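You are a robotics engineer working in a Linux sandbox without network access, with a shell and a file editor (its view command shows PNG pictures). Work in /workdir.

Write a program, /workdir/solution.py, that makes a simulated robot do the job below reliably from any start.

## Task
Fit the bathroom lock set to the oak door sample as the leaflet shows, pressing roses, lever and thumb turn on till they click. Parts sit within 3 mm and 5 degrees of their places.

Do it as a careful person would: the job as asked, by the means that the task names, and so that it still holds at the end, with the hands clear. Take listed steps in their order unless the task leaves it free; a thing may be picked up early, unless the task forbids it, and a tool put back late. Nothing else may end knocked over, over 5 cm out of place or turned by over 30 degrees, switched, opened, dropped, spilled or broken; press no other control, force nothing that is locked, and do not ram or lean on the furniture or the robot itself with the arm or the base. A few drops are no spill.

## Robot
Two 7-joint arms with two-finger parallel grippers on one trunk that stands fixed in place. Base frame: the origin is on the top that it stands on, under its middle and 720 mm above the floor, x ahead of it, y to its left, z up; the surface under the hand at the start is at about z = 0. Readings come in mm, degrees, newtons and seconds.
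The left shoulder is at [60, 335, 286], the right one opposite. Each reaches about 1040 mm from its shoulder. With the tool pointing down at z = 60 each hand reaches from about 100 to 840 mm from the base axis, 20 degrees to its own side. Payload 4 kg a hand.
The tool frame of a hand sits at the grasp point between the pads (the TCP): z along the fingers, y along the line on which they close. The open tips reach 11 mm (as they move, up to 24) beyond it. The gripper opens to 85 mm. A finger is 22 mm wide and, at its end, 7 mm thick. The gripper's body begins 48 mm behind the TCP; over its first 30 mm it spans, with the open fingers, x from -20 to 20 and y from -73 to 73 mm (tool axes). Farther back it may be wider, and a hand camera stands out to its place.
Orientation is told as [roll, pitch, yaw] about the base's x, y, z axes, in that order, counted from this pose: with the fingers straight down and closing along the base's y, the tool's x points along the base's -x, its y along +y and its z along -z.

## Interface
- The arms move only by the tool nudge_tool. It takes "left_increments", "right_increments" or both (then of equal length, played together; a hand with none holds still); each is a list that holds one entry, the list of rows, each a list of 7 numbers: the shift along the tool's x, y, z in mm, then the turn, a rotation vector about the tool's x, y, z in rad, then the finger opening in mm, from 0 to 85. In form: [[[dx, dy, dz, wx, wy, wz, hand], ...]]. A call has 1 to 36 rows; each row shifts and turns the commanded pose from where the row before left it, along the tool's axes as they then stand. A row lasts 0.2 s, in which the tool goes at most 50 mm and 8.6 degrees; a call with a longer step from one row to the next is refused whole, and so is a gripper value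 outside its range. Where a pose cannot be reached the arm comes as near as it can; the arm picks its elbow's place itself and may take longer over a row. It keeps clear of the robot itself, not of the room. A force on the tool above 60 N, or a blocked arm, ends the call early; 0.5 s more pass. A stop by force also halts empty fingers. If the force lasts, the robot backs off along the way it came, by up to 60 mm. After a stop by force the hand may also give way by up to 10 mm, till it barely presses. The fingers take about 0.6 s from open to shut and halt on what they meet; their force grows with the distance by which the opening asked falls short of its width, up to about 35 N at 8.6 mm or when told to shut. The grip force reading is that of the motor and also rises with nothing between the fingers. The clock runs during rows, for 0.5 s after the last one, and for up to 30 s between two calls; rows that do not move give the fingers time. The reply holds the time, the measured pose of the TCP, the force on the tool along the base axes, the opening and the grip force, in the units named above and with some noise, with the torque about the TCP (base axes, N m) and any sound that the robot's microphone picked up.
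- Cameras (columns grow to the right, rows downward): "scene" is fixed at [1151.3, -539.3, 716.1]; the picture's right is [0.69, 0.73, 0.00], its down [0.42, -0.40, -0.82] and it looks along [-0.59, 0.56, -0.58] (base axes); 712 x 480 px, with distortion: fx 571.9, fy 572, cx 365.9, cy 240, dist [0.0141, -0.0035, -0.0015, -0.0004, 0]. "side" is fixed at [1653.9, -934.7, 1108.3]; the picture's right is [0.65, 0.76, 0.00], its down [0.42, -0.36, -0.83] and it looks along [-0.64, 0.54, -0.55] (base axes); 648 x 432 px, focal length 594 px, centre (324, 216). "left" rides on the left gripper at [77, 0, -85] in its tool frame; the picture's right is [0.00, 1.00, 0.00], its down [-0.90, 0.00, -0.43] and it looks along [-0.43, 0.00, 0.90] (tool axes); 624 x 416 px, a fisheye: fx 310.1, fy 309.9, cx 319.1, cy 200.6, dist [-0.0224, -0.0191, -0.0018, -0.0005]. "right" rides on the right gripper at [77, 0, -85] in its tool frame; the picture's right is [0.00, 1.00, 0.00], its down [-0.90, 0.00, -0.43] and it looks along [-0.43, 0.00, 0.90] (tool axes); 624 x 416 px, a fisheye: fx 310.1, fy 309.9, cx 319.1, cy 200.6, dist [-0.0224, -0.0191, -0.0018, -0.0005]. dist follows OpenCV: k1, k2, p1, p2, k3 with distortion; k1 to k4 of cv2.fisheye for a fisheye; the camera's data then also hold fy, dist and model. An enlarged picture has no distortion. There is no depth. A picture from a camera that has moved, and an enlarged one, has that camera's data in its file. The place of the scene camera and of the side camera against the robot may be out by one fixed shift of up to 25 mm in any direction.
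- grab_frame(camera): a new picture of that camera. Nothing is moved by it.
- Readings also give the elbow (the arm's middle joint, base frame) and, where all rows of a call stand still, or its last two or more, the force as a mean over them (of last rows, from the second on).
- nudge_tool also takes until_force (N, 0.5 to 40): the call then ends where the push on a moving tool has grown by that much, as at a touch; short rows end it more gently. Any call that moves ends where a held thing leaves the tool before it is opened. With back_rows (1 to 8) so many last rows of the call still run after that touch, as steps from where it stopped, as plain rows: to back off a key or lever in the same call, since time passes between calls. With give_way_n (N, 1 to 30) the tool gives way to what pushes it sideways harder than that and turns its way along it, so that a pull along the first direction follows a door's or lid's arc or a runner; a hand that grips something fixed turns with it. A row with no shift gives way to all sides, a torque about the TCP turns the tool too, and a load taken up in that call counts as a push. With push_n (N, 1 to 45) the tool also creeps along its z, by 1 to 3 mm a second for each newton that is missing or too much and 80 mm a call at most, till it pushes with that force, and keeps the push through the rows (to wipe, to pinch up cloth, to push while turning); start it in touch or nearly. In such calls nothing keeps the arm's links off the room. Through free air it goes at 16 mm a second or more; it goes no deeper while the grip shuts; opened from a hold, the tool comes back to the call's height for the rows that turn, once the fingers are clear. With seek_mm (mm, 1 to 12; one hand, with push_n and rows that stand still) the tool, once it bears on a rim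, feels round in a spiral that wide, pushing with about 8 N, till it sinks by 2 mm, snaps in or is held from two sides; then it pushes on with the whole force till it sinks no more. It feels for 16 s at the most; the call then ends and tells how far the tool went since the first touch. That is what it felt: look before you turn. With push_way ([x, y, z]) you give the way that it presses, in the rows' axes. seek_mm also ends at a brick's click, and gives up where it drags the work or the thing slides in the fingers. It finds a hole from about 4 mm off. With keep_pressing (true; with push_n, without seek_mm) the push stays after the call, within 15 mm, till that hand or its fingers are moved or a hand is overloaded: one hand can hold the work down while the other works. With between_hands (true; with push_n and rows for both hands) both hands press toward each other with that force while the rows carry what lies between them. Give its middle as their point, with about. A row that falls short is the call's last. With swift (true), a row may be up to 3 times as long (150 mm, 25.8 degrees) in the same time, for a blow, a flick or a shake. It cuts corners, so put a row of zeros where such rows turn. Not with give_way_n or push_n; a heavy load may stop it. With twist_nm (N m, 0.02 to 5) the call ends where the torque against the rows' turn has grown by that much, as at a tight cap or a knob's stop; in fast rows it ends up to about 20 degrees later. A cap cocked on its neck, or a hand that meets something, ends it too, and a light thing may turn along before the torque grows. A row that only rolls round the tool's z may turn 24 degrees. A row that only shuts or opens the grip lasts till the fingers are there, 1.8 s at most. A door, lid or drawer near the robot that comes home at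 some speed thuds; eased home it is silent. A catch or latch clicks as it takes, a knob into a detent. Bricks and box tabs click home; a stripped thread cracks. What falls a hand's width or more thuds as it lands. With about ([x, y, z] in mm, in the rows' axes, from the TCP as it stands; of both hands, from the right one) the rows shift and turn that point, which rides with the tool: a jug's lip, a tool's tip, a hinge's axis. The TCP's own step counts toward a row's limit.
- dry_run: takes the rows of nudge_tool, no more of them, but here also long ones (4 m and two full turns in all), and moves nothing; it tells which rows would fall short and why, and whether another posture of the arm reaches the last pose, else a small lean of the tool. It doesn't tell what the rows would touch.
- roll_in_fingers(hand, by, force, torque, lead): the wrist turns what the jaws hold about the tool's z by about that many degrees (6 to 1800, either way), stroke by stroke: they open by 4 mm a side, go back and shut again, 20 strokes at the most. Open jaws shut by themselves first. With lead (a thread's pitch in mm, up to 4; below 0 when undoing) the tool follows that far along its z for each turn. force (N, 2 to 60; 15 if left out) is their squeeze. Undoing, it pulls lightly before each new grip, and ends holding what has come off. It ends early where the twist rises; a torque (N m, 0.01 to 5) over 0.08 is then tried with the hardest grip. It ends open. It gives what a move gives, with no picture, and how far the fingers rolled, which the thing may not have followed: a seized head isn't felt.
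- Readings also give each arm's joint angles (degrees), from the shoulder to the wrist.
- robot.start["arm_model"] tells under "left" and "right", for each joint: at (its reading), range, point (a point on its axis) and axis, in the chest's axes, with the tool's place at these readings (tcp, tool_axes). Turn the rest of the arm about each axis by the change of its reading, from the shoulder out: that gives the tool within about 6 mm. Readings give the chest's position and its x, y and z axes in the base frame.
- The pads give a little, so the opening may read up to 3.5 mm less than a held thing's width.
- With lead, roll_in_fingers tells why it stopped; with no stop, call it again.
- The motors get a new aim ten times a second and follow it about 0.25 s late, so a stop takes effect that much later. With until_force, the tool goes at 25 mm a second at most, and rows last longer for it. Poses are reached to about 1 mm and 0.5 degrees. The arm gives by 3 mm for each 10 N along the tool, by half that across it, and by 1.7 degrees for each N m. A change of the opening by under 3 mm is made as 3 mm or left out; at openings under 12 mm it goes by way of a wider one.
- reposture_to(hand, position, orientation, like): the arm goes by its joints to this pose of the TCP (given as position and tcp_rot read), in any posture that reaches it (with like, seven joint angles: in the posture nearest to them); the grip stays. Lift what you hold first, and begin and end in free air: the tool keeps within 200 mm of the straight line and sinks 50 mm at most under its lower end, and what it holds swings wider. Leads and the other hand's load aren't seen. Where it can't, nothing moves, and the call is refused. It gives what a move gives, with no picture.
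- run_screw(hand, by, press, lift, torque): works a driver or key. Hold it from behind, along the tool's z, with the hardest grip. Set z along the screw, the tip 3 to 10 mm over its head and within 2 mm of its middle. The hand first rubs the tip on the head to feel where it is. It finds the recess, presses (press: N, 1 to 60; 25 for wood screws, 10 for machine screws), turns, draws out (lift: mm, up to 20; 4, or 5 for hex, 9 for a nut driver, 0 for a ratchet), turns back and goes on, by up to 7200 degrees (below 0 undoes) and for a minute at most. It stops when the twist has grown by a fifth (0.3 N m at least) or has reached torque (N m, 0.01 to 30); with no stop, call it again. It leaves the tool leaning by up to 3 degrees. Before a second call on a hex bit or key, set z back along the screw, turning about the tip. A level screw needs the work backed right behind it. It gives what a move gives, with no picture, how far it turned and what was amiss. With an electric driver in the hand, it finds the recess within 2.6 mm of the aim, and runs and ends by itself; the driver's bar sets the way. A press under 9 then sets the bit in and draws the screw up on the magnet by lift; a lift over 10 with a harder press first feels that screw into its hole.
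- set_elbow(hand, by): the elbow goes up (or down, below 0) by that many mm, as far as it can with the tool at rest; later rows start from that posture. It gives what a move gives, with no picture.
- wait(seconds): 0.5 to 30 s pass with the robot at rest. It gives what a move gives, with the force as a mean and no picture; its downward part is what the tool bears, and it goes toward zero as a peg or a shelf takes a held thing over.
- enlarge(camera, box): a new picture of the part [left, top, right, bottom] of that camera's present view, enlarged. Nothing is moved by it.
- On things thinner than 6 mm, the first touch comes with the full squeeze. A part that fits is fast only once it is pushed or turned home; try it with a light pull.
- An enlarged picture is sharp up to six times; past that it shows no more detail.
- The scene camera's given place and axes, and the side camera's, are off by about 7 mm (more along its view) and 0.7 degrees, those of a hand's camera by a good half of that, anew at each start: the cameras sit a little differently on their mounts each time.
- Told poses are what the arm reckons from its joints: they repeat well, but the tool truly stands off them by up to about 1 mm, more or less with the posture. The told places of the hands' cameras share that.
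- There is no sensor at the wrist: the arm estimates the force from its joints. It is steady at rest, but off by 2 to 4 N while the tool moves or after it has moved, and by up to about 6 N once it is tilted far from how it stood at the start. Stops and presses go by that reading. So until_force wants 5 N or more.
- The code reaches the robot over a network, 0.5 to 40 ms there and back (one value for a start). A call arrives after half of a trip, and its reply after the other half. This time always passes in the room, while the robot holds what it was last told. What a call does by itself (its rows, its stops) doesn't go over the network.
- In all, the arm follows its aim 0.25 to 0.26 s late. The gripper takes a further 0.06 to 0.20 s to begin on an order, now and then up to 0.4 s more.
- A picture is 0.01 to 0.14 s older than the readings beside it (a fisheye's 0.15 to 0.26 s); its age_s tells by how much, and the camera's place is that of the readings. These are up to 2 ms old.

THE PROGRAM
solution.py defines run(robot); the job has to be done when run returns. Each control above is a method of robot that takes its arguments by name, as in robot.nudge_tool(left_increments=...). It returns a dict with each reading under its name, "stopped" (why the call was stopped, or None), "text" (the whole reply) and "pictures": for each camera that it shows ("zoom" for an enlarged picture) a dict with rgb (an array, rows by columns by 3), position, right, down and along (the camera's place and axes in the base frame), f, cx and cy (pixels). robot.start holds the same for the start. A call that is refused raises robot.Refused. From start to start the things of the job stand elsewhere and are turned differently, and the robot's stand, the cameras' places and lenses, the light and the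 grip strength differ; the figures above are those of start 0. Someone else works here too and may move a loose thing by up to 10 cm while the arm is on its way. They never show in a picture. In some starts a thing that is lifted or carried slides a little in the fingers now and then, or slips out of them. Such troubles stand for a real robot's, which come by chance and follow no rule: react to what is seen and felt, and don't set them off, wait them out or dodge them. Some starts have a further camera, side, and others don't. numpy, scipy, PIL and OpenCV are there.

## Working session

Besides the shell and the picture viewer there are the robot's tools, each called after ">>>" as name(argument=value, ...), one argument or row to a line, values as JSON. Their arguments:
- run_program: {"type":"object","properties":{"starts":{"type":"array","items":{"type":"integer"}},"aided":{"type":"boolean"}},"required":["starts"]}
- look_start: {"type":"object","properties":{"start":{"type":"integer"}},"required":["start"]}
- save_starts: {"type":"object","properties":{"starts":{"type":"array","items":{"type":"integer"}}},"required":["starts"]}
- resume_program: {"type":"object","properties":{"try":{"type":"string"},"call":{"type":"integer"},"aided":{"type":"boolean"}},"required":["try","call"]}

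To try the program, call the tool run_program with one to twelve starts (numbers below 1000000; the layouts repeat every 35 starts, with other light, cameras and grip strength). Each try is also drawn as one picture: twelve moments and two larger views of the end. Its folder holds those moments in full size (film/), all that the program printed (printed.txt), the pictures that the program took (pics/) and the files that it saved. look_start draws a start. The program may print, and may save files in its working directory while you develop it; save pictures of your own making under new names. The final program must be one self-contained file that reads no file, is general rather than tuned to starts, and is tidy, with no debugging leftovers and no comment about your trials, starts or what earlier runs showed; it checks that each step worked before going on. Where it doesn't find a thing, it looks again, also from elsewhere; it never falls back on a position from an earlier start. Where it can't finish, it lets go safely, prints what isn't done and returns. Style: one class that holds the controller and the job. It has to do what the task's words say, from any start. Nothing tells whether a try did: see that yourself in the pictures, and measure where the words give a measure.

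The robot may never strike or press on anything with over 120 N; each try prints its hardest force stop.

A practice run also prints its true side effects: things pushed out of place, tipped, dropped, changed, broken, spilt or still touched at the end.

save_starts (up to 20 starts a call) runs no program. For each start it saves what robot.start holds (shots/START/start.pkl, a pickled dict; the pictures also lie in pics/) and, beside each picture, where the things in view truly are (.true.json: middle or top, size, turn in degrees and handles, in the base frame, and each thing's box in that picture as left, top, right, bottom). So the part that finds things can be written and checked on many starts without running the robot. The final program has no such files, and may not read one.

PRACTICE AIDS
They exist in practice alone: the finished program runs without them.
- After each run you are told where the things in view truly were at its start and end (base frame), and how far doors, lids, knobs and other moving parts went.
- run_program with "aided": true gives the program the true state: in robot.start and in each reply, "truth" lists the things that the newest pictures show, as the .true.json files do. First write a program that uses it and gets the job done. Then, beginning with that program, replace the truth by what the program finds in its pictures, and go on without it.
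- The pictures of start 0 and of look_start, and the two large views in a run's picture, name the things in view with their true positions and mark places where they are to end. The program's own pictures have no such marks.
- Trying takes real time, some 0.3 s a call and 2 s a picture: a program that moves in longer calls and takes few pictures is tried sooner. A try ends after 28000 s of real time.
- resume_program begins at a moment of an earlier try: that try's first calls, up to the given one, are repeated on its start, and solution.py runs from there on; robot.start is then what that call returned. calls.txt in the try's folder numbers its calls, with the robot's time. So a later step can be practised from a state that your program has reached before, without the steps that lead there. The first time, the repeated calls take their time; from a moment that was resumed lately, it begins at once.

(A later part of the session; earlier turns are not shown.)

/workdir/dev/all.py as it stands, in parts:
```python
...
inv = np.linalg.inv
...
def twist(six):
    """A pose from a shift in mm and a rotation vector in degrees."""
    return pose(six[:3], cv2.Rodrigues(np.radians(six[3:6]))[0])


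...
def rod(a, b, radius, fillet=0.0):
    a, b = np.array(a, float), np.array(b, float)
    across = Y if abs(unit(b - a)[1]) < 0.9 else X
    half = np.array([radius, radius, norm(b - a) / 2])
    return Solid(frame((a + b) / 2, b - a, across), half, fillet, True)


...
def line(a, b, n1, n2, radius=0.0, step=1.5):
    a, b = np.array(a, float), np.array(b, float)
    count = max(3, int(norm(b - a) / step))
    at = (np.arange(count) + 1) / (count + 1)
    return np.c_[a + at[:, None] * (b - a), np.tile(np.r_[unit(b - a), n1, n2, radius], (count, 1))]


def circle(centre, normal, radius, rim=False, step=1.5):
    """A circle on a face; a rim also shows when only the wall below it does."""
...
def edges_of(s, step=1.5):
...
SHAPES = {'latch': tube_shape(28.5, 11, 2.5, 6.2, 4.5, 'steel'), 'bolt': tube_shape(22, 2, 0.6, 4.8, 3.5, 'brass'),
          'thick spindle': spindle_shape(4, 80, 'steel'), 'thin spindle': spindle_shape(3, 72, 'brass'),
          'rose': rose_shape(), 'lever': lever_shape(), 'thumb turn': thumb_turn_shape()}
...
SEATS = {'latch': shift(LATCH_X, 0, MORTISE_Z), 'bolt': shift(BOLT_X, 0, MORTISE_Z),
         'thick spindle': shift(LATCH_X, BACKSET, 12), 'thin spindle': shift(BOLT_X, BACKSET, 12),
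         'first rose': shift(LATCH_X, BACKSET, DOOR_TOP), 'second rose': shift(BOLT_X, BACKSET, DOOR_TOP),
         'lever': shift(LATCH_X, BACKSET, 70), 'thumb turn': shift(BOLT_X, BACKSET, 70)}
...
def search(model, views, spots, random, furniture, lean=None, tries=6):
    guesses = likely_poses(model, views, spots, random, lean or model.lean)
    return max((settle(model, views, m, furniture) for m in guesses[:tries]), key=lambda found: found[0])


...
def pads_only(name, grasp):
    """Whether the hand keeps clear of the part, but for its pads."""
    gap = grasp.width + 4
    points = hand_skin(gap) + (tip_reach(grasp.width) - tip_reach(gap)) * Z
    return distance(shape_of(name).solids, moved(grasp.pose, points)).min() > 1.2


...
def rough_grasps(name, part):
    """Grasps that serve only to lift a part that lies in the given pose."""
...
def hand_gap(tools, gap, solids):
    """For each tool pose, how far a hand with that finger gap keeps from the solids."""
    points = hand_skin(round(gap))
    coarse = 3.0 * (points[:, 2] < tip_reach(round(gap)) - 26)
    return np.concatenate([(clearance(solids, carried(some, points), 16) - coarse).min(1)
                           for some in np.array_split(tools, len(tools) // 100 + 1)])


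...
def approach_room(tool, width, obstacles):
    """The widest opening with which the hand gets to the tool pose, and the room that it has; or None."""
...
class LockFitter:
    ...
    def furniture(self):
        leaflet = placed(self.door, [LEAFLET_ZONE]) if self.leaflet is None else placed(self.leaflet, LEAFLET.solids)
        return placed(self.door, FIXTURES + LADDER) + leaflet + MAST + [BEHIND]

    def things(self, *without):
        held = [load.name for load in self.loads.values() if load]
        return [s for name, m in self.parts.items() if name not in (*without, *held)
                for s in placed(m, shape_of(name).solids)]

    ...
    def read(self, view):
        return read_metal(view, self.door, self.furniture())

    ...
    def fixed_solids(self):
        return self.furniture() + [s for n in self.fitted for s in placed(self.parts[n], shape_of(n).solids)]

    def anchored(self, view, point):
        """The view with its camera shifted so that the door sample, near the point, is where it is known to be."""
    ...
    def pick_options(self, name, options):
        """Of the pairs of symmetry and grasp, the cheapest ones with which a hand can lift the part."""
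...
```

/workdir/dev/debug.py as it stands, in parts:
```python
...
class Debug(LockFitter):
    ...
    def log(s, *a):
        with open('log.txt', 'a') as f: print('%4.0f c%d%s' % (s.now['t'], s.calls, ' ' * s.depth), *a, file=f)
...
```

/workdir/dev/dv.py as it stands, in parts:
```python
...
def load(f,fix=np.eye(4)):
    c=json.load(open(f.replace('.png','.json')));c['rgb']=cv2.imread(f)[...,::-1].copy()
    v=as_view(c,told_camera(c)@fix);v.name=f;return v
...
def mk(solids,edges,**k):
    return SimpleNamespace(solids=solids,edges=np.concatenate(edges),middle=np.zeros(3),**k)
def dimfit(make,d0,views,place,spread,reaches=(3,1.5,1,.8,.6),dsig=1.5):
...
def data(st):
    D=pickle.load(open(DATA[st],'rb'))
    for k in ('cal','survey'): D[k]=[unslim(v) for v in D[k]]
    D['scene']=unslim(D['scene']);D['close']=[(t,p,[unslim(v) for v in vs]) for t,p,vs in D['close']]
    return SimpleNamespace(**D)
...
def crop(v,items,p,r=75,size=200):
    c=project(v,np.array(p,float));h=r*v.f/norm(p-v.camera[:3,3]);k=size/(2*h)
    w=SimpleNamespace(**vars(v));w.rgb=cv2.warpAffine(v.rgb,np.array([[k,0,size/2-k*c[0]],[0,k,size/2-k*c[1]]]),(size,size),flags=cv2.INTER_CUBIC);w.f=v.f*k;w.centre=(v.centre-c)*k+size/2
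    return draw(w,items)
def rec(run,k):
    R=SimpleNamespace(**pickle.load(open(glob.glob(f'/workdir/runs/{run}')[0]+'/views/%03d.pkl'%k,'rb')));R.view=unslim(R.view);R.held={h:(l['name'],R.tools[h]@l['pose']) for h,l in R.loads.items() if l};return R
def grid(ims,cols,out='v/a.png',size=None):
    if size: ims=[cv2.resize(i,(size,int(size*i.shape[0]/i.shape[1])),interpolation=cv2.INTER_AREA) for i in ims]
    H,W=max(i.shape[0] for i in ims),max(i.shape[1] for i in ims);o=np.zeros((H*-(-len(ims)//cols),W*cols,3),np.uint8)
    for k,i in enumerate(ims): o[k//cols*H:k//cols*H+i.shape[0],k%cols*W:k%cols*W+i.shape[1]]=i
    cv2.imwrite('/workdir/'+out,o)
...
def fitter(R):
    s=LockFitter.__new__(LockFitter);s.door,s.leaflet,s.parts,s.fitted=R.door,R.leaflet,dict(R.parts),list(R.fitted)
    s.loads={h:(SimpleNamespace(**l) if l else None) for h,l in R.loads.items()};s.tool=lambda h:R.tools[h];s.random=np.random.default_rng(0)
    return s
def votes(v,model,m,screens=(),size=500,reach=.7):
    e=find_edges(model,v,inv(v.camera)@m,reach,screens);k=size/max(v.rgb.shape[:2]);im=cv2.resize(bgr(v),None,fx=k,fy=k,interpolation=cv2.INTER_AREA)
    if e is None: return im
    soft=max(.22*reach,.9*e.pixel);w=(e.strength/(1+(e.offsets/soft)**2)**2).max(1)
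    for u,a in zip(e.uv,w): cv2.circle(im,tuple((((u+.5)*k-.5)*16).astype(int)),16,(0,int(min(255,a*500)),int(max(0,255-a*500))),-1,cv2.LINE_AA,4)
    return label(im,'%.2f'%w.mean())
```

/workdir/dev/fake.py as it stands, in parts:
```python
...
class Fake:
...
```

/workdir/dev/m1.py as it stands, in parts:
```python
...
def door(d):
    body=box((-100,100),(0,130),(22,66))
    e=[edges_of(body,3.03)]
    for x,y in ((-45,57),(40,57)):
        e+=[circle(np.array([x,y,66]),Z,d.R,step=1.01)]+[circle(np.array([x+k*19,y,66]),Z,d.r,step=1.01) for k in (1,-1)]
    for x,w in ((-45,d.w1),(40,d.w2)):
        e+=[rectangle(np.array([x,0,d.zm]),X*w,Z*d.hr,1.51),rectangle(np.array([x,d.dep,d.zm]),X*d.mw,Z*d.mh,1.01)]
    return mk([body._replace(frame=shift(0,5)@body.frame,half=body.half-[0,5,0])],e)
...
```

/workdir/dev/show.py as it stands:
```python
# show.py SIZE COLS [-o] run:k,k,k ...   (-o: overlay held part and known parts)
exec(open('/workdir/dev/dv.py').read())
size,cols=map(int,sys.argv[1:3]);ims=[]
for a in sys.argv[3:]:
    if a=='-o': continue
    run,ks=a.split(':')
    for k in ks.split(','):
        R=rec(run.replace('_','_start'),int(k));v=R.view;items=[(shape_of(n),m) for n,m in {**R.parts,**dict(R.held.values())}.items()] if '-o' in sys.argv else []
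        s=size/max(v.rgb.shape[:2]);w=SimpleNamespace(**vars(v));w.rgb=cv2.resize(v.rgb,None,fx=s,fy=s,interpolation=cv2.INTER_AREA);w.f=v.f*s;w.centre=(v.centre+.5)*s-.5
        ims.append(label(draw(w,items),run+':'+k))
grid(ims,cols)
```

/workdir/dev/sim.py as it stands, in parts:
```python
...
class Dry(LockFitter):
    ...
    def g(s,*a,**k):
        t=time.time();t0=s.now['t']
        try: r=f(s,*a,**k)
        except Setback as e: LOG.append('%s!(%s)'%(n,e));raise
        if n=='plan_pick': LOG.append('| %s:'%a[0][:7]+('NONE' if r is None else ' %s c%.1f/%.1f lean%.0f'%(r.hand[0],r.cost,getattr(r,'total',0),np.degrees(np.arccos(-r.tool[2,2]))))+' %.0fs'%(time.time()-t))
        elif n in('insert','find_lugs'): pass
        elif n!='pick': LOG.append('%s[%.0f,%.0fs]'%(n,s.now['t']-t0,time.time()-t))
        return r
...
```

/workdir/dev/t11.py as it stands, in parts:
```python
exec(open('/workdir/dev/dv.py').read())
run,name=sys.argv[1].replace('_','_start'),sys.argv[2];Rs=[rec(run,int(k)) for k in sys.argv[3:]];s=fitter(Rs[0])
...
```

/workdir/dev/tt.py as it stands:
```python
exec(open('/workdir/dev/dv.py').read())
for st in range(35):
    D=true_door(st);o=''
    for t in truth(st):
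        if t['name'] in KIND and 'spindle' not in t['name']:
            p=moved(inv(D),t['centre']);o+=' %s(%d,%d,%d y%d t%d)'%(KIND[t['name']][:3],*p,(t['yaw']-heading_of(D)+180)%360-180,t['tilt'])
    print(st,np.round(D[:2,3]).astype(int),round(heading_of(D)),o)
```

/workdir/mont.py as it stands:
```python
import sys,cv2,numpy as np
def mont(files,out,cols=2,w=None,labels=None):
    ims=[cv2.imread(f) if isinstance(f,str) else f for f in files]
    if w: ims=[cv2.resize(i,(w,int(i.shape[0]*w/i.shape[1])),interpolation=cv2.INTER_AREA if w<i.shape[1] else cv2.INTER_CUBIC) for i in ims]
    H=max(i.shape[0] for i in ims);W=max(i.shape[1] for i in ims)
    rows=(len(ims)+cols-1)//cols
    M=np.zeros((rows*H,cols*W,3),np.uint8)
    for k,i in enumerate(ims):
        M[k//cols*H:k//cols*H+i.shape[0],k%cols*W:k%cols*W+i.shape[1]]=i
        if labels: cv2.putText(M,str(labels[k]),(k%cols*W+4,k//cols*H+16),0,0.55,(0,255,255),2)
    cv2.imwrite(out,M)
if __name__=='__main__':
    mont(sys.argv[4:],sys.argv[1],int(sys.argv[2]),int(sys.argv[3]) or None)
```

View /workdir/v/a.png

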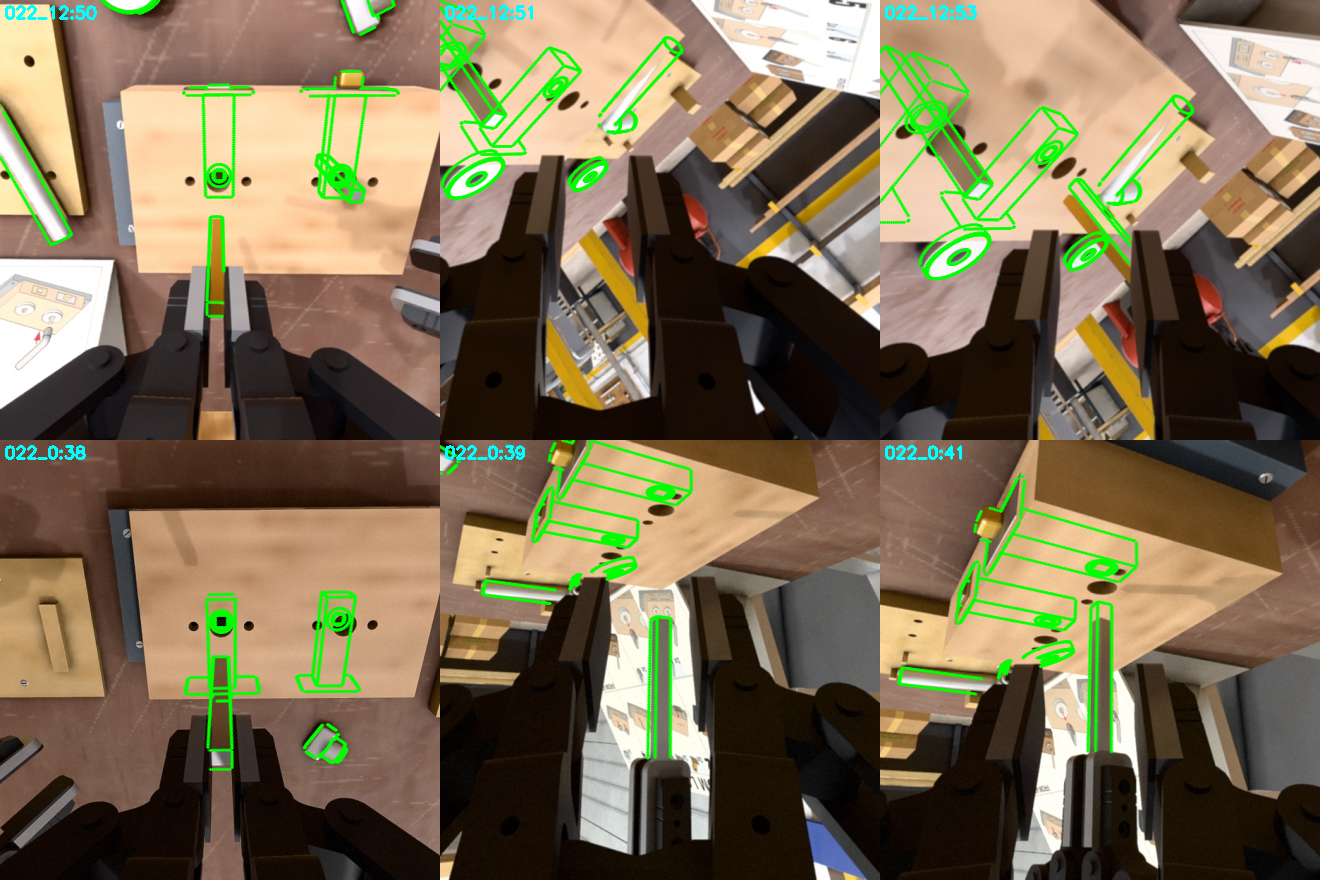

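```bash
cd /workdir && python - <<'E'
import re,glob
for f in sorted(glob.glob('runs/022_*/log.txt')):
    part=None;n=0
    for l in open(f):
        m=re.search(r'grip (\w+) (.*?)  gap',l)
        if m: part=m.group(2)
        if 'check_load' in l and 'change' in l and 'spindle' not in part:
            c=[float(x) for x in re.search(r'change \[(.*?)\]',l).group(1).split()]
            e=re.search(r'err \[(.*?)\]',l);e=[float(x) for x in e.group(1).split()] if e else [0]
            if max(map(abs,c[:3]))>1.6 or max(map(abs,c[3:]))>2 or max(map(abs,e))>1.6: print(f[14:16],part,re.sub(' +',' ',l[l.index('check_load')+11:-1]))
E
grep -h "left the tool" runs/02[12]*/log.txt | cut -c1-120 | grep -v "!!"; grep -h "!!" runs/022_start5/log.txt runs/022_start12/log.txt | cut -c1-100
```

```text
1/ bolt left m0.53 change [-1.8 0.1 -0.1 0.2 -0.1 0.1] gap 19.9 err [-0.3 0.5 0.4] tilt 0/0 yaw -0
12 lever right m0.38 change [-0.7 1.1 -0.5 -2.1 -0.1 0.2] gap 18.9 err [0.5 0.1 0.9] tilt 2/1 yaw -1
5/ first rose right m0.56 change [ 3.9 -0.3 1.3 0.4 0.7 0.2] gap 50.0 err [-0.7 -0.3 0.4] tilt 1/1 yaw -1
5/ lever right m0.32 change [-0.8 -0.7 -2.1 0.2 2. -0.2] gap 18.8 err [ 0.2 -0.6 0.9] tilt 40/41 yaw 0
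7/ lever left m0.42 change [-1.2 1.9 -0.4 -2. -1.4 -0. ] gap 18.8 err [0.4 0.2 0.4] tilt 3/2 yaw 0
7/ lever left m0.36 change [ 0.9 -0.6 2. 1. 0.1 -0.1] gap 18.8 err [-1.6 1.3 4.5] tilt 1/3 yaw 0
7/ lever left m0.39 change [-1. 2.9 3. -4.2 -1.6 1. ] gap 18.8 err [-0. 0.2 0.9] tilt 5/4 yaw -0
7/ lever left m0.37 change [ 0.9 1.2 2.3 -1.3 0.6 0.3] gap 18.8 err [-0.4 0. 1.5] tilt 1/1 yaw -0
7/ lever left m0.38 change [ 1.1 -1.9 1.7 2.7 -0.3 -1. ] gap 18.8 err [-1. 1.2 4.1] tilt 3/3 yaw -0
7/ lever left m0.35 change [-0.6 1.1 1.1 -1.4 0.1 0.2] gap 18.8 err [-1.6 0.9 3.9] tilt 1/5 yaw 0
7/ lever left m0.34 change [-0.4 -1.3 0.5 1.2 -0.9 -0. ] gap 18.8 err [-0.7 0.2 2.1] tilt 1/2 yaw -0
7/ lever left m0.41 change [-1.2 2.3 0.1 -2.3 -1.8 0.2] gap 18.8 err [0.3 0.6 0.5] tilt 3/2 yaw -1
 392 c215     > nudge_tool heard None | stopped in row 6 (right hand): the held thing left the tool; the commanded pose 
 451 c240     > reposture_to heard thud | stopped (left hand): the held thing left the tool; the commanded pose is now t
 589 c320     > reposture_to thud | stopped (right hand): the held thing left the tool
 334 c171     > nudge_tool  | stopped in row 7 (right hand): the held thing left the tool
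 726 c401  !! locate lever it is no longer where it was
 298 c161  !! pick thick spindle it is not where it was
 429 c235  !! insert left it stops 50 mm short
 471 c255  !! insert left it stops 49 mm short
 544 c297  !! locate thin spindle it is no longer where it was
 589 c320  !! find_lugs right the right hand did not arrive: stopped (right hand): the held thing le
```

```bash
cd /workdir && export OMP_NUM_THREADS=1 OPENBLAS_NUM_THREADS=1; python - <<'E'
import json,glob
for f in glob.glob('shots/0/pics/*scene*.true.json'):
    for t in json.load(open(f))['things']: print(t['name'],t.get('size'))
E
cat > dev/m4.py <<'E'
exec(open('/workdir/dev/dv.py').read())
def make(d):
    solids=[rod((0,0,1),(0,0,5),8),rod((0,0,5),(0,0,d.ht),d.hr)];edges=[edges_of(s,1.0) for s in solids]
    bend=[(0,d.b-d.b*np.cos(a),d.h-d.b+d.b*np.sin(a)) for a in np.radians([0,22,45,68,90])]
    spine=[(0,0,d.ht)]+bend+[(0,d.l,d.h)]
    for a,b in zip(spine,spine[1:]): solids.append(rod(a,b,d.r));edges.append(line(a,b,0*Z,0*Z,d.r,.7))
    return mk(solids,edges+[circle(np.array(spine[-1]),Y,d.r,True,1.0)])
for run,ks in (('022_start7',(142,143,164,165,179,180,197,198,218,219)),('022_start5',(102,103)),('022_start12',(117,118,135,136))):
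    views=[]
    for k in ks:
        R=rec(run,k);s=fitter(R);v=s.anchored(R.view,R.point);v.screens=v.screens+s.fixed_solids();views.append(v)
    x,model,P=dimfit(make,dict(r=9.4,h=40.5,l=115.5,b=10.,hr=10.5,ht=26.5),views,lambda x,v:inv(v.camera)@s.door@SEATS['lever']@twist(x),(.5,.5,.3,1,1,2),(1.5,1,.8,.6),.7)
    if run.endswith('7'): grid([votes(views[k],model,views[k].camera@P[k],(),440) for k in (1,2,3,5,6,7)],3)
E
python dev/m4.py
```

```text
tubular latch [57.0, 84.0, 25.0]
thick spindle [8.0, 8.0, 80.0]
tubular bolt [44.0, 75.0, 25.0]
thin spindle [6.0, 6.0, 72.0]
door rose [52.0, 52.0, 18.0]
door rose [52.0, 52.0, 18.0]
lever handle [21.0, 126.0, 50.0]
thumb turn [23.0, 36.0, 33.0]
x [-0.03 -0.27  0.11 -0.83  0.12 -0.32] match [0.15 0.12 0.2  0.31 0.2  0.3  0.21 0.31 0.09 0.11] slack [-0.36  0.   -0.09  0.25  0.03 -0.14  0.06 -0.1   0.06 -0.16  0.04 -0.08  0.08 -0.17  0.06 -0.1  -0.07  0.   -0.01  0.08]
r=9.32(0.02)  h=41.06(0.25)  l=114.97(0.12)  b=9.59(0.35)  hr=10.44(0.05)  ht=26.12(0.29)
x [-0.05 -0.1   0.09 -0.29  0.29 -0.43] match [0.26 0.56] slack [ 0.01 -0.02 -0.03  0.06]
r=9.50(0.04)  h=41.13(0.25)  l=115.40(0.20)  b=9.83(0.63)  hr=10.48(0.06)  ht=27.05(0.26)
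x [-0.06  0.    0.05 -0.36  0.14  0.39] match [0.22 0.46 0.3  0.49] slack [ 0.21  0.01 -0.    0.05  0.2   0.14 -0.12  0.  ]
r=9.48(0.02)  h=41.15(0.21)  l=116.17(0.17)  b=9.70(0.55)  hr=10.42(0.06)  ht=26.72(0.22)
```

View /workdir/v/a.png

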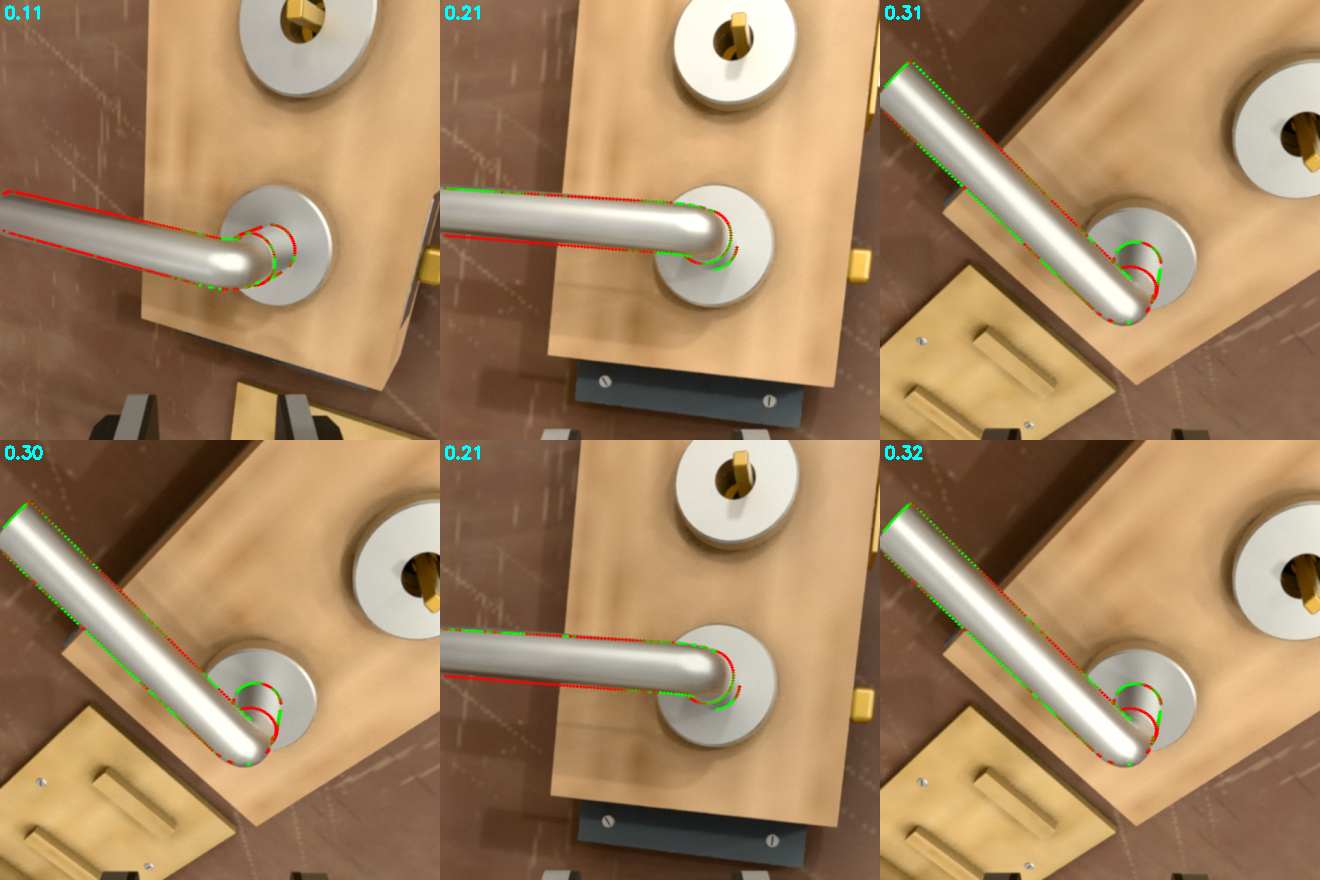

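```bash
cd /workdir && export OMP_NUM_THREADS=1 OPENBLAS_NUM_THREADS=1; cat dev/fake.py dev/sim.py; ls runs/022_start14/*.pkl; tail -22 runs/022_start14/log.txt | cut -c1-200 | head -8; python dev/show.py 400 2 -o 022_14:47,48
```

```text
# kinematic stand-in for the robot: checks planning code without pictures
class Fake:
    class Refused(Exception): pass
    def __init__(s,st):
        s.start=pickle.load(open(f'/workdir/shots/{st%35}/start.pkl','rb'));s.r={k:v for k,v in s.start.items() if k!='pictures'}
        s.ch={h:arm_chain(s.start['arm_model'][h],s.start['chest position']) for h in HANDS};s.n=0;s.worst=1e9
    def put(s,h,q,M):
        s.r=dict(s.r);s.r[h+'_joint angles']=list(q);s.r[h+'_position']=M[:3,3].tolist();s.r[h+'_tcp_rot']=euler_angles(M@DOWN);s.r['stopped']=None;return s.r
    def reposture_to(s,hand,position,orientation,like):
        M=pose(position,Rotation.from_euler('xyz',orientation,degrees=True).as_matrix())@DOWN
        dt=np.abs(np.array(like)-s.r[hand+'_joint angles']).max()/20+.8;s.n+=1
        r=s.put(hand,like,M);r['t']+=dt;return r
    def wait(s,seconds): s.r=dict(s.r,t=s.r['t']+seconds+.5);return s.r
    def nudge_tool(s,**k):
        h=[h for h in HANDS if h+'_increments' in k][0];rows=k[h+'_increments'][0];assert len(rows)<=36
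        M=pose(s.r[h+'_position'],Rotation.from_euler('xyz',s.r[h+'_tcp_rot'],degrees=True).as_matrix())@DOWN;q=np.array([s.r[h+'_joint angles']])
        for r in rows:
            assert norm(r[:3])<=50 and norm(r[3:6])<=.15
            M=M@twist(np.r_[r[:3],np.degrees(r[3:6])]);q,ok=inverse(s.ch[h],M[None],q,4,False)
            if not ok[0]: print('   !! row out of reach',q)
        r=s.put(h,q[0],M);r[h+'_finger_gap']=rows[-1][6];r['t']+=.2*len(rows)+.5;return r
exec(open('/workdir/dev/dv.py').read());exec(open('dev/fake.py').read())
import traceback
real_fit_pose,real_fit=fit_pose,fit
def fit_pose(model,views,guess,*a,**k): return guess,.5
def fit(model,views,place,spread,*a,**k):
    if len(spread)==1:
        g=place(np.zeros(1),views[0]);fit.n=getattr(fit,'n',0)+1
        return np.zeros(1),(.6 if fit.n%36==fit.pick else .1)
    return np.zeros(len(spread)),.5
class Dry(LockFitter):
    def photo(s,c,p,r): 
        s.call('wait',seconds=.5);return SimpleNamespace(screens=[],camera=s.camera_pose(c),slack=1)
    def read(s,v): return v
    def anchored(s,v,p): return v
    def face(s,h,p,d,l,**k):
        if 'along' in k:
            c,q,t=s.viewpoint(h,p,d,l,**k);e=unit(p-(t@s.mounts[h])[:3,3]) if q is not None else 0*Z;LOG.append('w%.1f/%.1f'%(c,abs(e@k['along'])))
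        LockFitter.face(s,h,p,d,l,**k)
    def get_bearings(s): s.margin=22
    def check_load(s,h,views=None): return .5
    def locate(s,n):
        s.parts[n]=bedded(shape_of(n),s.parts[n],s.furniture()+[TABLE])
        s.close_views(moved(s.parts[n],shape_of(n).middle),60,[n])
    def examine(s,n):
        s.close_views(moved(s.door@SEATS[n],(0,0,10)),60,[n]);return n in s.parts
    def holds(s,h,w): return True
    def grip(s,h,n,part,w):
        LockFitter.grip(s,h,n,part,w);s.robot.r[h+'_finger_gap']=w;s.now=s.robot.r;s.openings[h]=w
    def press(s,h,way,forces): s.sounds.append('snap')
    def survey(s): raise Setback('survey')
    def recover(s):
        raise Setback('stop')
def wrap(n):
    f=getattr(Dry,n)
    def g(s,*a,**k):
        t=time.time();t0=s.now['t']
        try: r=f(s,*a,**k)
        except Setback as e: LOG.append('%s!(%s)'%(n,e));raise
        if n=='plan_pick': LOG.append('| %s:'%a[0][:7]+('NONE' if r is None else ' %s c%.1f/%.1f lean%.0f'%(r.hand[0],r.cost,getattr(r,'total',0),np.degrees(np.arccos(-r.tool[2,2]))))+' %.0fs'%(time.time()-t))
        elif n in('insert','find_lugs'): pass
        elif n!='pick': LOG.append('%s[%.0f,%.0fs]'%(n,s.now['t']-t0,time.time()-t))
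        return r
    setattr(Dry,n,g)
for n in('plan_pick','pick','hand_over','find_lugs','put_down','insert','clear_away'): wrap(n)
def layout(st):
    door,leaflet,P=pickle.load(open(f'dev/lay{st}.pkl','rb'));return door,leaflet,P
if __name__=='__main__':
  for st in map(int,sys.argv[1:]):
    s=Dry(Fake(st));s.door,s.leaflet,s.parts=layout(st);LOG=[];t=time.time();fit.pick=1+st*7%35;fit.n=0
    try: s.work()
    except Exception: traceback.print_exc()
    print(st,'T=%.0f cpu=%.0f'%(s.now['t'],time.time()-t),' '.join(LOG),flush=True)
runs/022_start14/state105.pkl
runs/022_start14/state122.pkl
runs/022_start14/state155.pkl
runs/022_start14/state57.pkl
runs/022_start14/state72.pkl
 318 c162  plan_pick thick spindle  right cost 0.5 lean 0 w8 open 26 fits True
 332 c170   grip right thick spindle  gap 8.1
 334 c171     > nudge_tool  | stopped in row 7 (right hand): the held thing left the tool
 334 c171  !! pick thick spindle the right hand did not arrive: stopped in row 7 (right hand): the held thing left the tool; the commanded pose is now the measured one
 346 c178  examine thick spindle v38-39 False m0.11
 373 c199  survey  v40-46 thin sp[-325.   -0.   42.] bolt[39. 36. 44.] latch[-45.  31.  43.] first r[ 26. -75.  15.] second [ -7. 156.  16.] lever[275. 101.  13.] thumb t[247. -86.   9.] thick s[-244.
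 406 c205  locate thick spindle v47-48   err [-1.7  0.   0.6] tilt 90/90 yaw -1
 406 c205  plan_pick thick spindle  None
```

View /workdir/v/a.png

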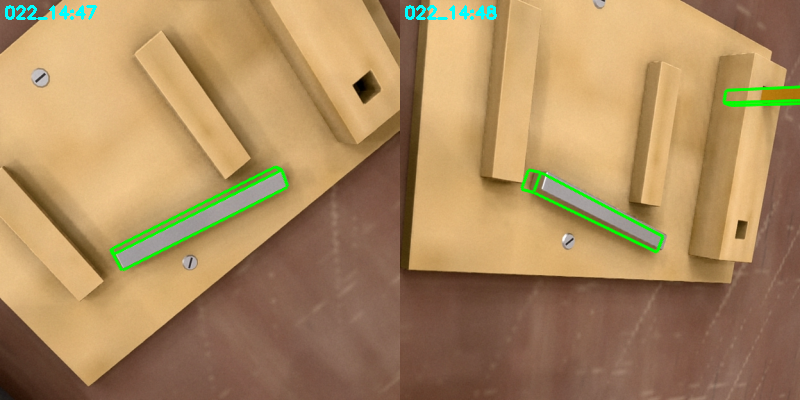

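```bash
cd /workdir && export OMP_NUM_THREADS=1 OPENBLAS_NUM_THREADS=1; cat > dev/t12.py <<'E'
exec(open('/workdir/dev/sim.py').read().split("if __name__")[0]);LOG=[]
R=rec('022_start14',49);s=Dry(Fake(14));s.door,s.leaflet,s.parts=R.door,R.leaflet,R.parts;s.margin=22;n='thick spindle';part=s.parts[n]
print(inv(s.door)@part)
opts=list(rough_grasps(n,part));print(len(opts));obst=s.furniture()+s.things(n)
tools=np.array([part@g.pose for g in opts])
print('pads',sum(pads_only(n,g) for g in opts[::10]),'room',sum(bool(approach_room(t,8,obst)) for t in tools[::10]),np.sort(hand_gap(tools,8,obst))[::-1][:300:20])
print(len(s.pick_options(n,[(np.eye(4),g) for g in opts])))
E
python dev/t12.py
```

```text
[[  -0.03   -0.23    0.97 -283.57]
 [  -0.14   -0.96   -0.23   75.75]
 [   0.99   -0.14    0.     10.52]
 [   0.      0.      0.      1.  ]]
990
pads 99 room 0 [ 1.03  0.1  -1.   -1.34 -1.47 -1.88 -2.03 -2.23 -2.51 -2.78 -2.86 -2.88 -2.89 -2.9  -2.91]
0
```

```bash
cd /workdir && export OMP_NUM_THREADS=1 OPENBLAS_NUM_THREADS=1; cat > dev/t13.py <<'E'
exec(open('/workdir/dev/dv.py').read())
D=data(24);door,leaflet,P=pickle.load(open('dev/lay24.pkl','rb'));print(inv(door)@P['thumb turn'])
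for t,p,vs in D.close:
    if 'thumb' in t['name']: print(t);grid([crop(v,[(SHAPES['thumb turn'],P['thumb turn'])],np.array(t['centre']),70,420) for v in vs],3)
E
python dev/t13.py; python dev/tt.py | cut -c1-230
```

```text
[[  0.51   0.84   0.18 141.15]
 [ -0.01   0.22  -0.98 116.07]
 [ -0.86   0.5    0.12  11.18]
 [  0.     0.     0.     1.  ]]
{'name': 'thumb turn', 'centre': [624.0, 151.0, 13.0], 'size': [23.0, 36.0, 33.0], 'yaw': -180.0, 'tilt': 84, 'foot_top_z': [-8.0, 33.0]}
0 [430  50] 0  ros(205,115,10 y-174 t23) ros(350,-122,9 y76 t0) lev(294,46,24 y8 t93) thu(58,-86,10 y153 t112) bol(-262,-97,10 y21 t4) lat(-126,-79,11 y103 t4)
1 [480  50] 0  ros(60,-110,9 y18 t0) ros(195,70,14 y0 t0) lev(323,-52,23 y-89 t94) thu(203,-92,10 y-45 t112) bol(-255,-171,10 y-108 t4) lat(-63,-138,11 y147 t4)
2 [480  50] 0  ros(61,-27,9 y-160 t0) ros(103,-212,9 y-67 t0) lev(421,-8,10 y73 t93) thu(137,-107,10 y-161 t112) bol(-169,46,20 y94 t12) lat(-189,-199,11 y27 t4)
3 [430  50] 0  ros(12,161,9 y151 t0) ros(33,-150,9 y89 t0) lev(396,75,18 y-76 t93) thu(209,55,24 y116 t112) bol(-195,102,13 y0 t9) lat(-312,-87,11 y87 t4)
4 [480  50] 0  ros(195,-15,14 y0 t0) ros(238,-163,9 y-101 t0) lev(353,-18,21 y-11 t106) thu(209,53,24 y-70 t112) bol(-64,-96,10 y7 t4) lat(71,-77,11 y128 t4)
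5 [250 120] -90  ros(47,-148,9 y135 t0) ros(392,16,9 y146 t0) lev(-34,-17,12 y95 t18) thu(118,154,10 y125 t112) bol(-271,121,13 y-17 t9) lat(-149,153,11 y-160 t4)
6 [430  50] 0  ros(-66,160,9 y-20 t0) ros(207,-178,9 y2 t0) lev(241,-6,24 y-106 t93) thu(65,-95,10 y-21 t112) bol(-160,96,14 y16 t8) lat(-179,-91,11 y-48 t4)
7 [480  50] 0  ros(-57,-167,9 y-140 t0) ros(14,-62,9 y-103 t0) lev(369,92,17 y59 t120) thu(209,-116,10 y-87 t112) bol(-313,121,13 y-82 t10) lat(-177,12,22 y105 t8)
8 [480  50] 0  ros(20,-86,9 y81 t0) ros(200,-188,9 y110 t0) lev(367,11,14 y-12 t109) thu(183,-4,24 y-160 t112) bol(-198,236,10 y93 t4) lat(-123,-104,11 y-92 t4)
9 [480  50] 0  ros(107,-101,9 y-122 t0) ros(122,-198,9 y157 t0) lev(318,70,17 y88 t68) thu(198,51,24 y139 t112) bol(25,-73,10 y-171 t4) lat(-372,-104,11 y31 t4)
10 [480  50] 0  ros(-44,-86,9 y-46 t0) ros(173,-161,9 y174 t0) lev(349,-142,10 y-78 t93) thu(259,46,24 y118 t112) bol(-182,161,10 y92 t4) lat(71,-114,11 y-75 t4)
11 [480  50] 0  ros(128,-18,9 y106 t21) ros(194,-143,9 y143 t0) lev(332,83,24 y87 t93) thu(376,-33,10 y45 t112) bol(-54,167,10 y62 t4) lat(-46,-98,11 y153 t4)
12 [480  50] 0  ros(99,-72,9 y108 t0) ros(309,-78,9 y120 t0) lev(208,66,24 y-160 t93) thu(-63,-55,10 y30 t112) bol(7,-93,10 y-155 t4) lat(-154,-171,11 y23 t4)
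13 [480  50] 0  ros(52,-107,9 y-18 t0) ros(138,-109,9 y100 t0) lev(315,70,17 y89 t68) thu(165,25,24 y-90 t112) bol(-203,215,10 y-4 t4) lat(-213,-230,11 y-69 t4)
14 [480  50] 0  ros(-6,157,9 y12 t0) ros(27,-76,9 y46 t0) lev(274,80,24 y100 t93) thu(247,-86,10 y-132 t112) bol(-415,89,10 y-28 t4) lat(-95,-169,11 y-85 t4)
15 [480  50] 0  ros(-82,-75,9 y-141 t0) ros(239,-84,9 y-106 t0) lev(333,-31,17 y11 t68) thu(70,-77,10 y-95 t112) bol(-154,143,10 y2 t4) lat(-133,-214,11 y119 t4)
16 [480  50] 0  ros(31,-66,9 y-156 t0) ros(67,-185,9 y-50 t0) lev(349,33,24 y98 t93) thu(230,119,13 y72 t80) bol(-320,241,10 y-163 t4) lat(-240,-160,11 y-110 t4)
17 [530  50] 0  ros(47,-67,9 y-108 t0) ros(277,-105,9 y-82 t0) lev(272,53,24 y56 t93) thu(151,-100,10 y71 t112) bol(-284,168,10 y119 t4) lat(-163,-177,11 y-46 t4)
18 [480  50] 0  ros(35,-163,9 y114 t0) ros(366,-41,10 y79 t23) lev(421,53,11 y70 t97) thu(214,62,24 y65 t112) bol(-219,-13,16 y36 t10) lat(-75,190,11 y97 t4)
19 [480  50] 0  ros(-19,-53,9 y89 t0) ros(80,-109,9 y-145 t0) lev(165,22,24 y-61 t93) thu(334,12,24 y109 t112) bol(-168,-101,10 y119 t4) lat(-169,131,13 y42 t9)
20 [430  50] 0  ros(-123,-110,9 y-97 t0) ros(195,70,14 y0 t0) lev(15,-108,10 y-123 t93) thu(415,18,10 y-175 t112) bol(-222,-40,13 y95 t9) lat(-178,49,22 y122 t8)
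21 [480  50] 0  ros(53,-191,9 y-11 t0) ros(150,1,12 y-90 t19) lev(309,-18,24 y128 t92) thu(203,78,24 y159 t112) bol(-226,120,13 y147 t1) lat(-36,-120,11 y175 t4)
22 [304 -92] -45  ros(35,-63,9 y-1 t0) ros(49,204,9 y31 t0) lev(412,60,10 y138 t93) thu(282,20,24 y-35 t112) bol(-88,-100,10 y143 t4) lat(-317,216,11 y51 t4)
23 [480  50] 0  ros(12,-156,9 y-136 t0) ros(404,-69,9 y115 t0) lev(306,166,23 y90 t152) thu(17,-28,10 y-88 t112) bol(-219,159,10 y-126 t4) lat(-74,227,11 y29 t4)
24 [480  50] 0  ros(-14,160,9 y-152 t0) ros(58,-55,9 y102 t0) lev(402,-55,10 y161 t93) thu(144,101,13 y-180 t84) bol(-298,151,10 y-87 t4) lat(-248,-62,13 y8 t1)
25 [480  50] 0  ros(171,-186,9 y81 t0) ros(416,-6,9 y-8 t0) lev(258,112,20 y90 t136) thu(284,4,24 y-15 t112) bol(-254,108,13 y60 t9) lat(-248,212,11 y-37 t4)
26 [480  50] 0  ros(-50,-110,9 y26 t0) ros(95,164,9 y63 t0) lev(110,-57,24 y-97 t165) thu(274,-79,10 y-87 t112) bol(-29,163,10 y-71 t4) lat(-375,163,11 y-111 t4)
27 [480  50] 0  ros(30,-58,9 y176 t0) ros(52,159,9 y-18 t0) lev(264,67,24 y105 t93) thu(245,-97,10 y13 t112) bol(-59,-70,10 y112 t4) lat(-46,-217,11 y-139 t4)
28 [480  50] 0  ros(-30,-47,9 y-74 t0) ros(265,-172,9 y68 t0) lev(-1,-46,10 y163 t93) thu(356,117,13 y89 t87) bol(-276,-105,10 y39 t4) lat(-163,-117,11 y-154 t4)
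29 [480  50] 0  ros(50,-86,9 y-3 t0) ros(442,8,9 y116 t0) lev(265,61,24 y-26 t90) thu(205,37,24 y48 t112) bol(-48,-40,10 y14 t4) lat(-236,73,17 y55 t4)
30 [480  50] 0  ros(73,-80,9 y-114 t0) ros(80,-160,9 y-11 t0) lev(314,74,24 y117 t93) thu(201,61,24 y-46 t112) bol(-107,-77,10 y46 t4) lat(-193,81,17 y70 t4)
31 [480  50] 0  ros(177,-177,9 y58 t0) ros(330,-73,11 y86 t7) lev(366,52,24 y58 t90) thu(253,27,24 y-122 t112) bol(-194,75,18 y126 t22) lat(28,-139,11 y-133 t4)
32 [430  50] 0  ros(60,-115,9 y-56 t0) ros(99,167,9 y65 t0) lev(358,0,18 y-78 t80) thu(283,-79,10 y3 t112) bol(-100,-189,10 y-99 t4) lat(-150,223,11 y-177 t4)
33 [480  50] 0  ros(42,-41,9 y-78 t0) ros(105,-164,9 y-37 t0) lev(372,35,24 y169 t165) thu(211,92,24 y8 t112) bol(-53,-122,10 y149 t4) lat(-366,-103,11 y-138 t4)
34 [480  50] 0  ros(-26,-62,9 y32 t0) ros(67,-60,9 y-139 t0) lev(456,108,13 y26 t105) thu(245,-49,19 y-87 t90) bol(-197,-155,10 y150 t4) lat(-272,146,11 y132 t4)
```

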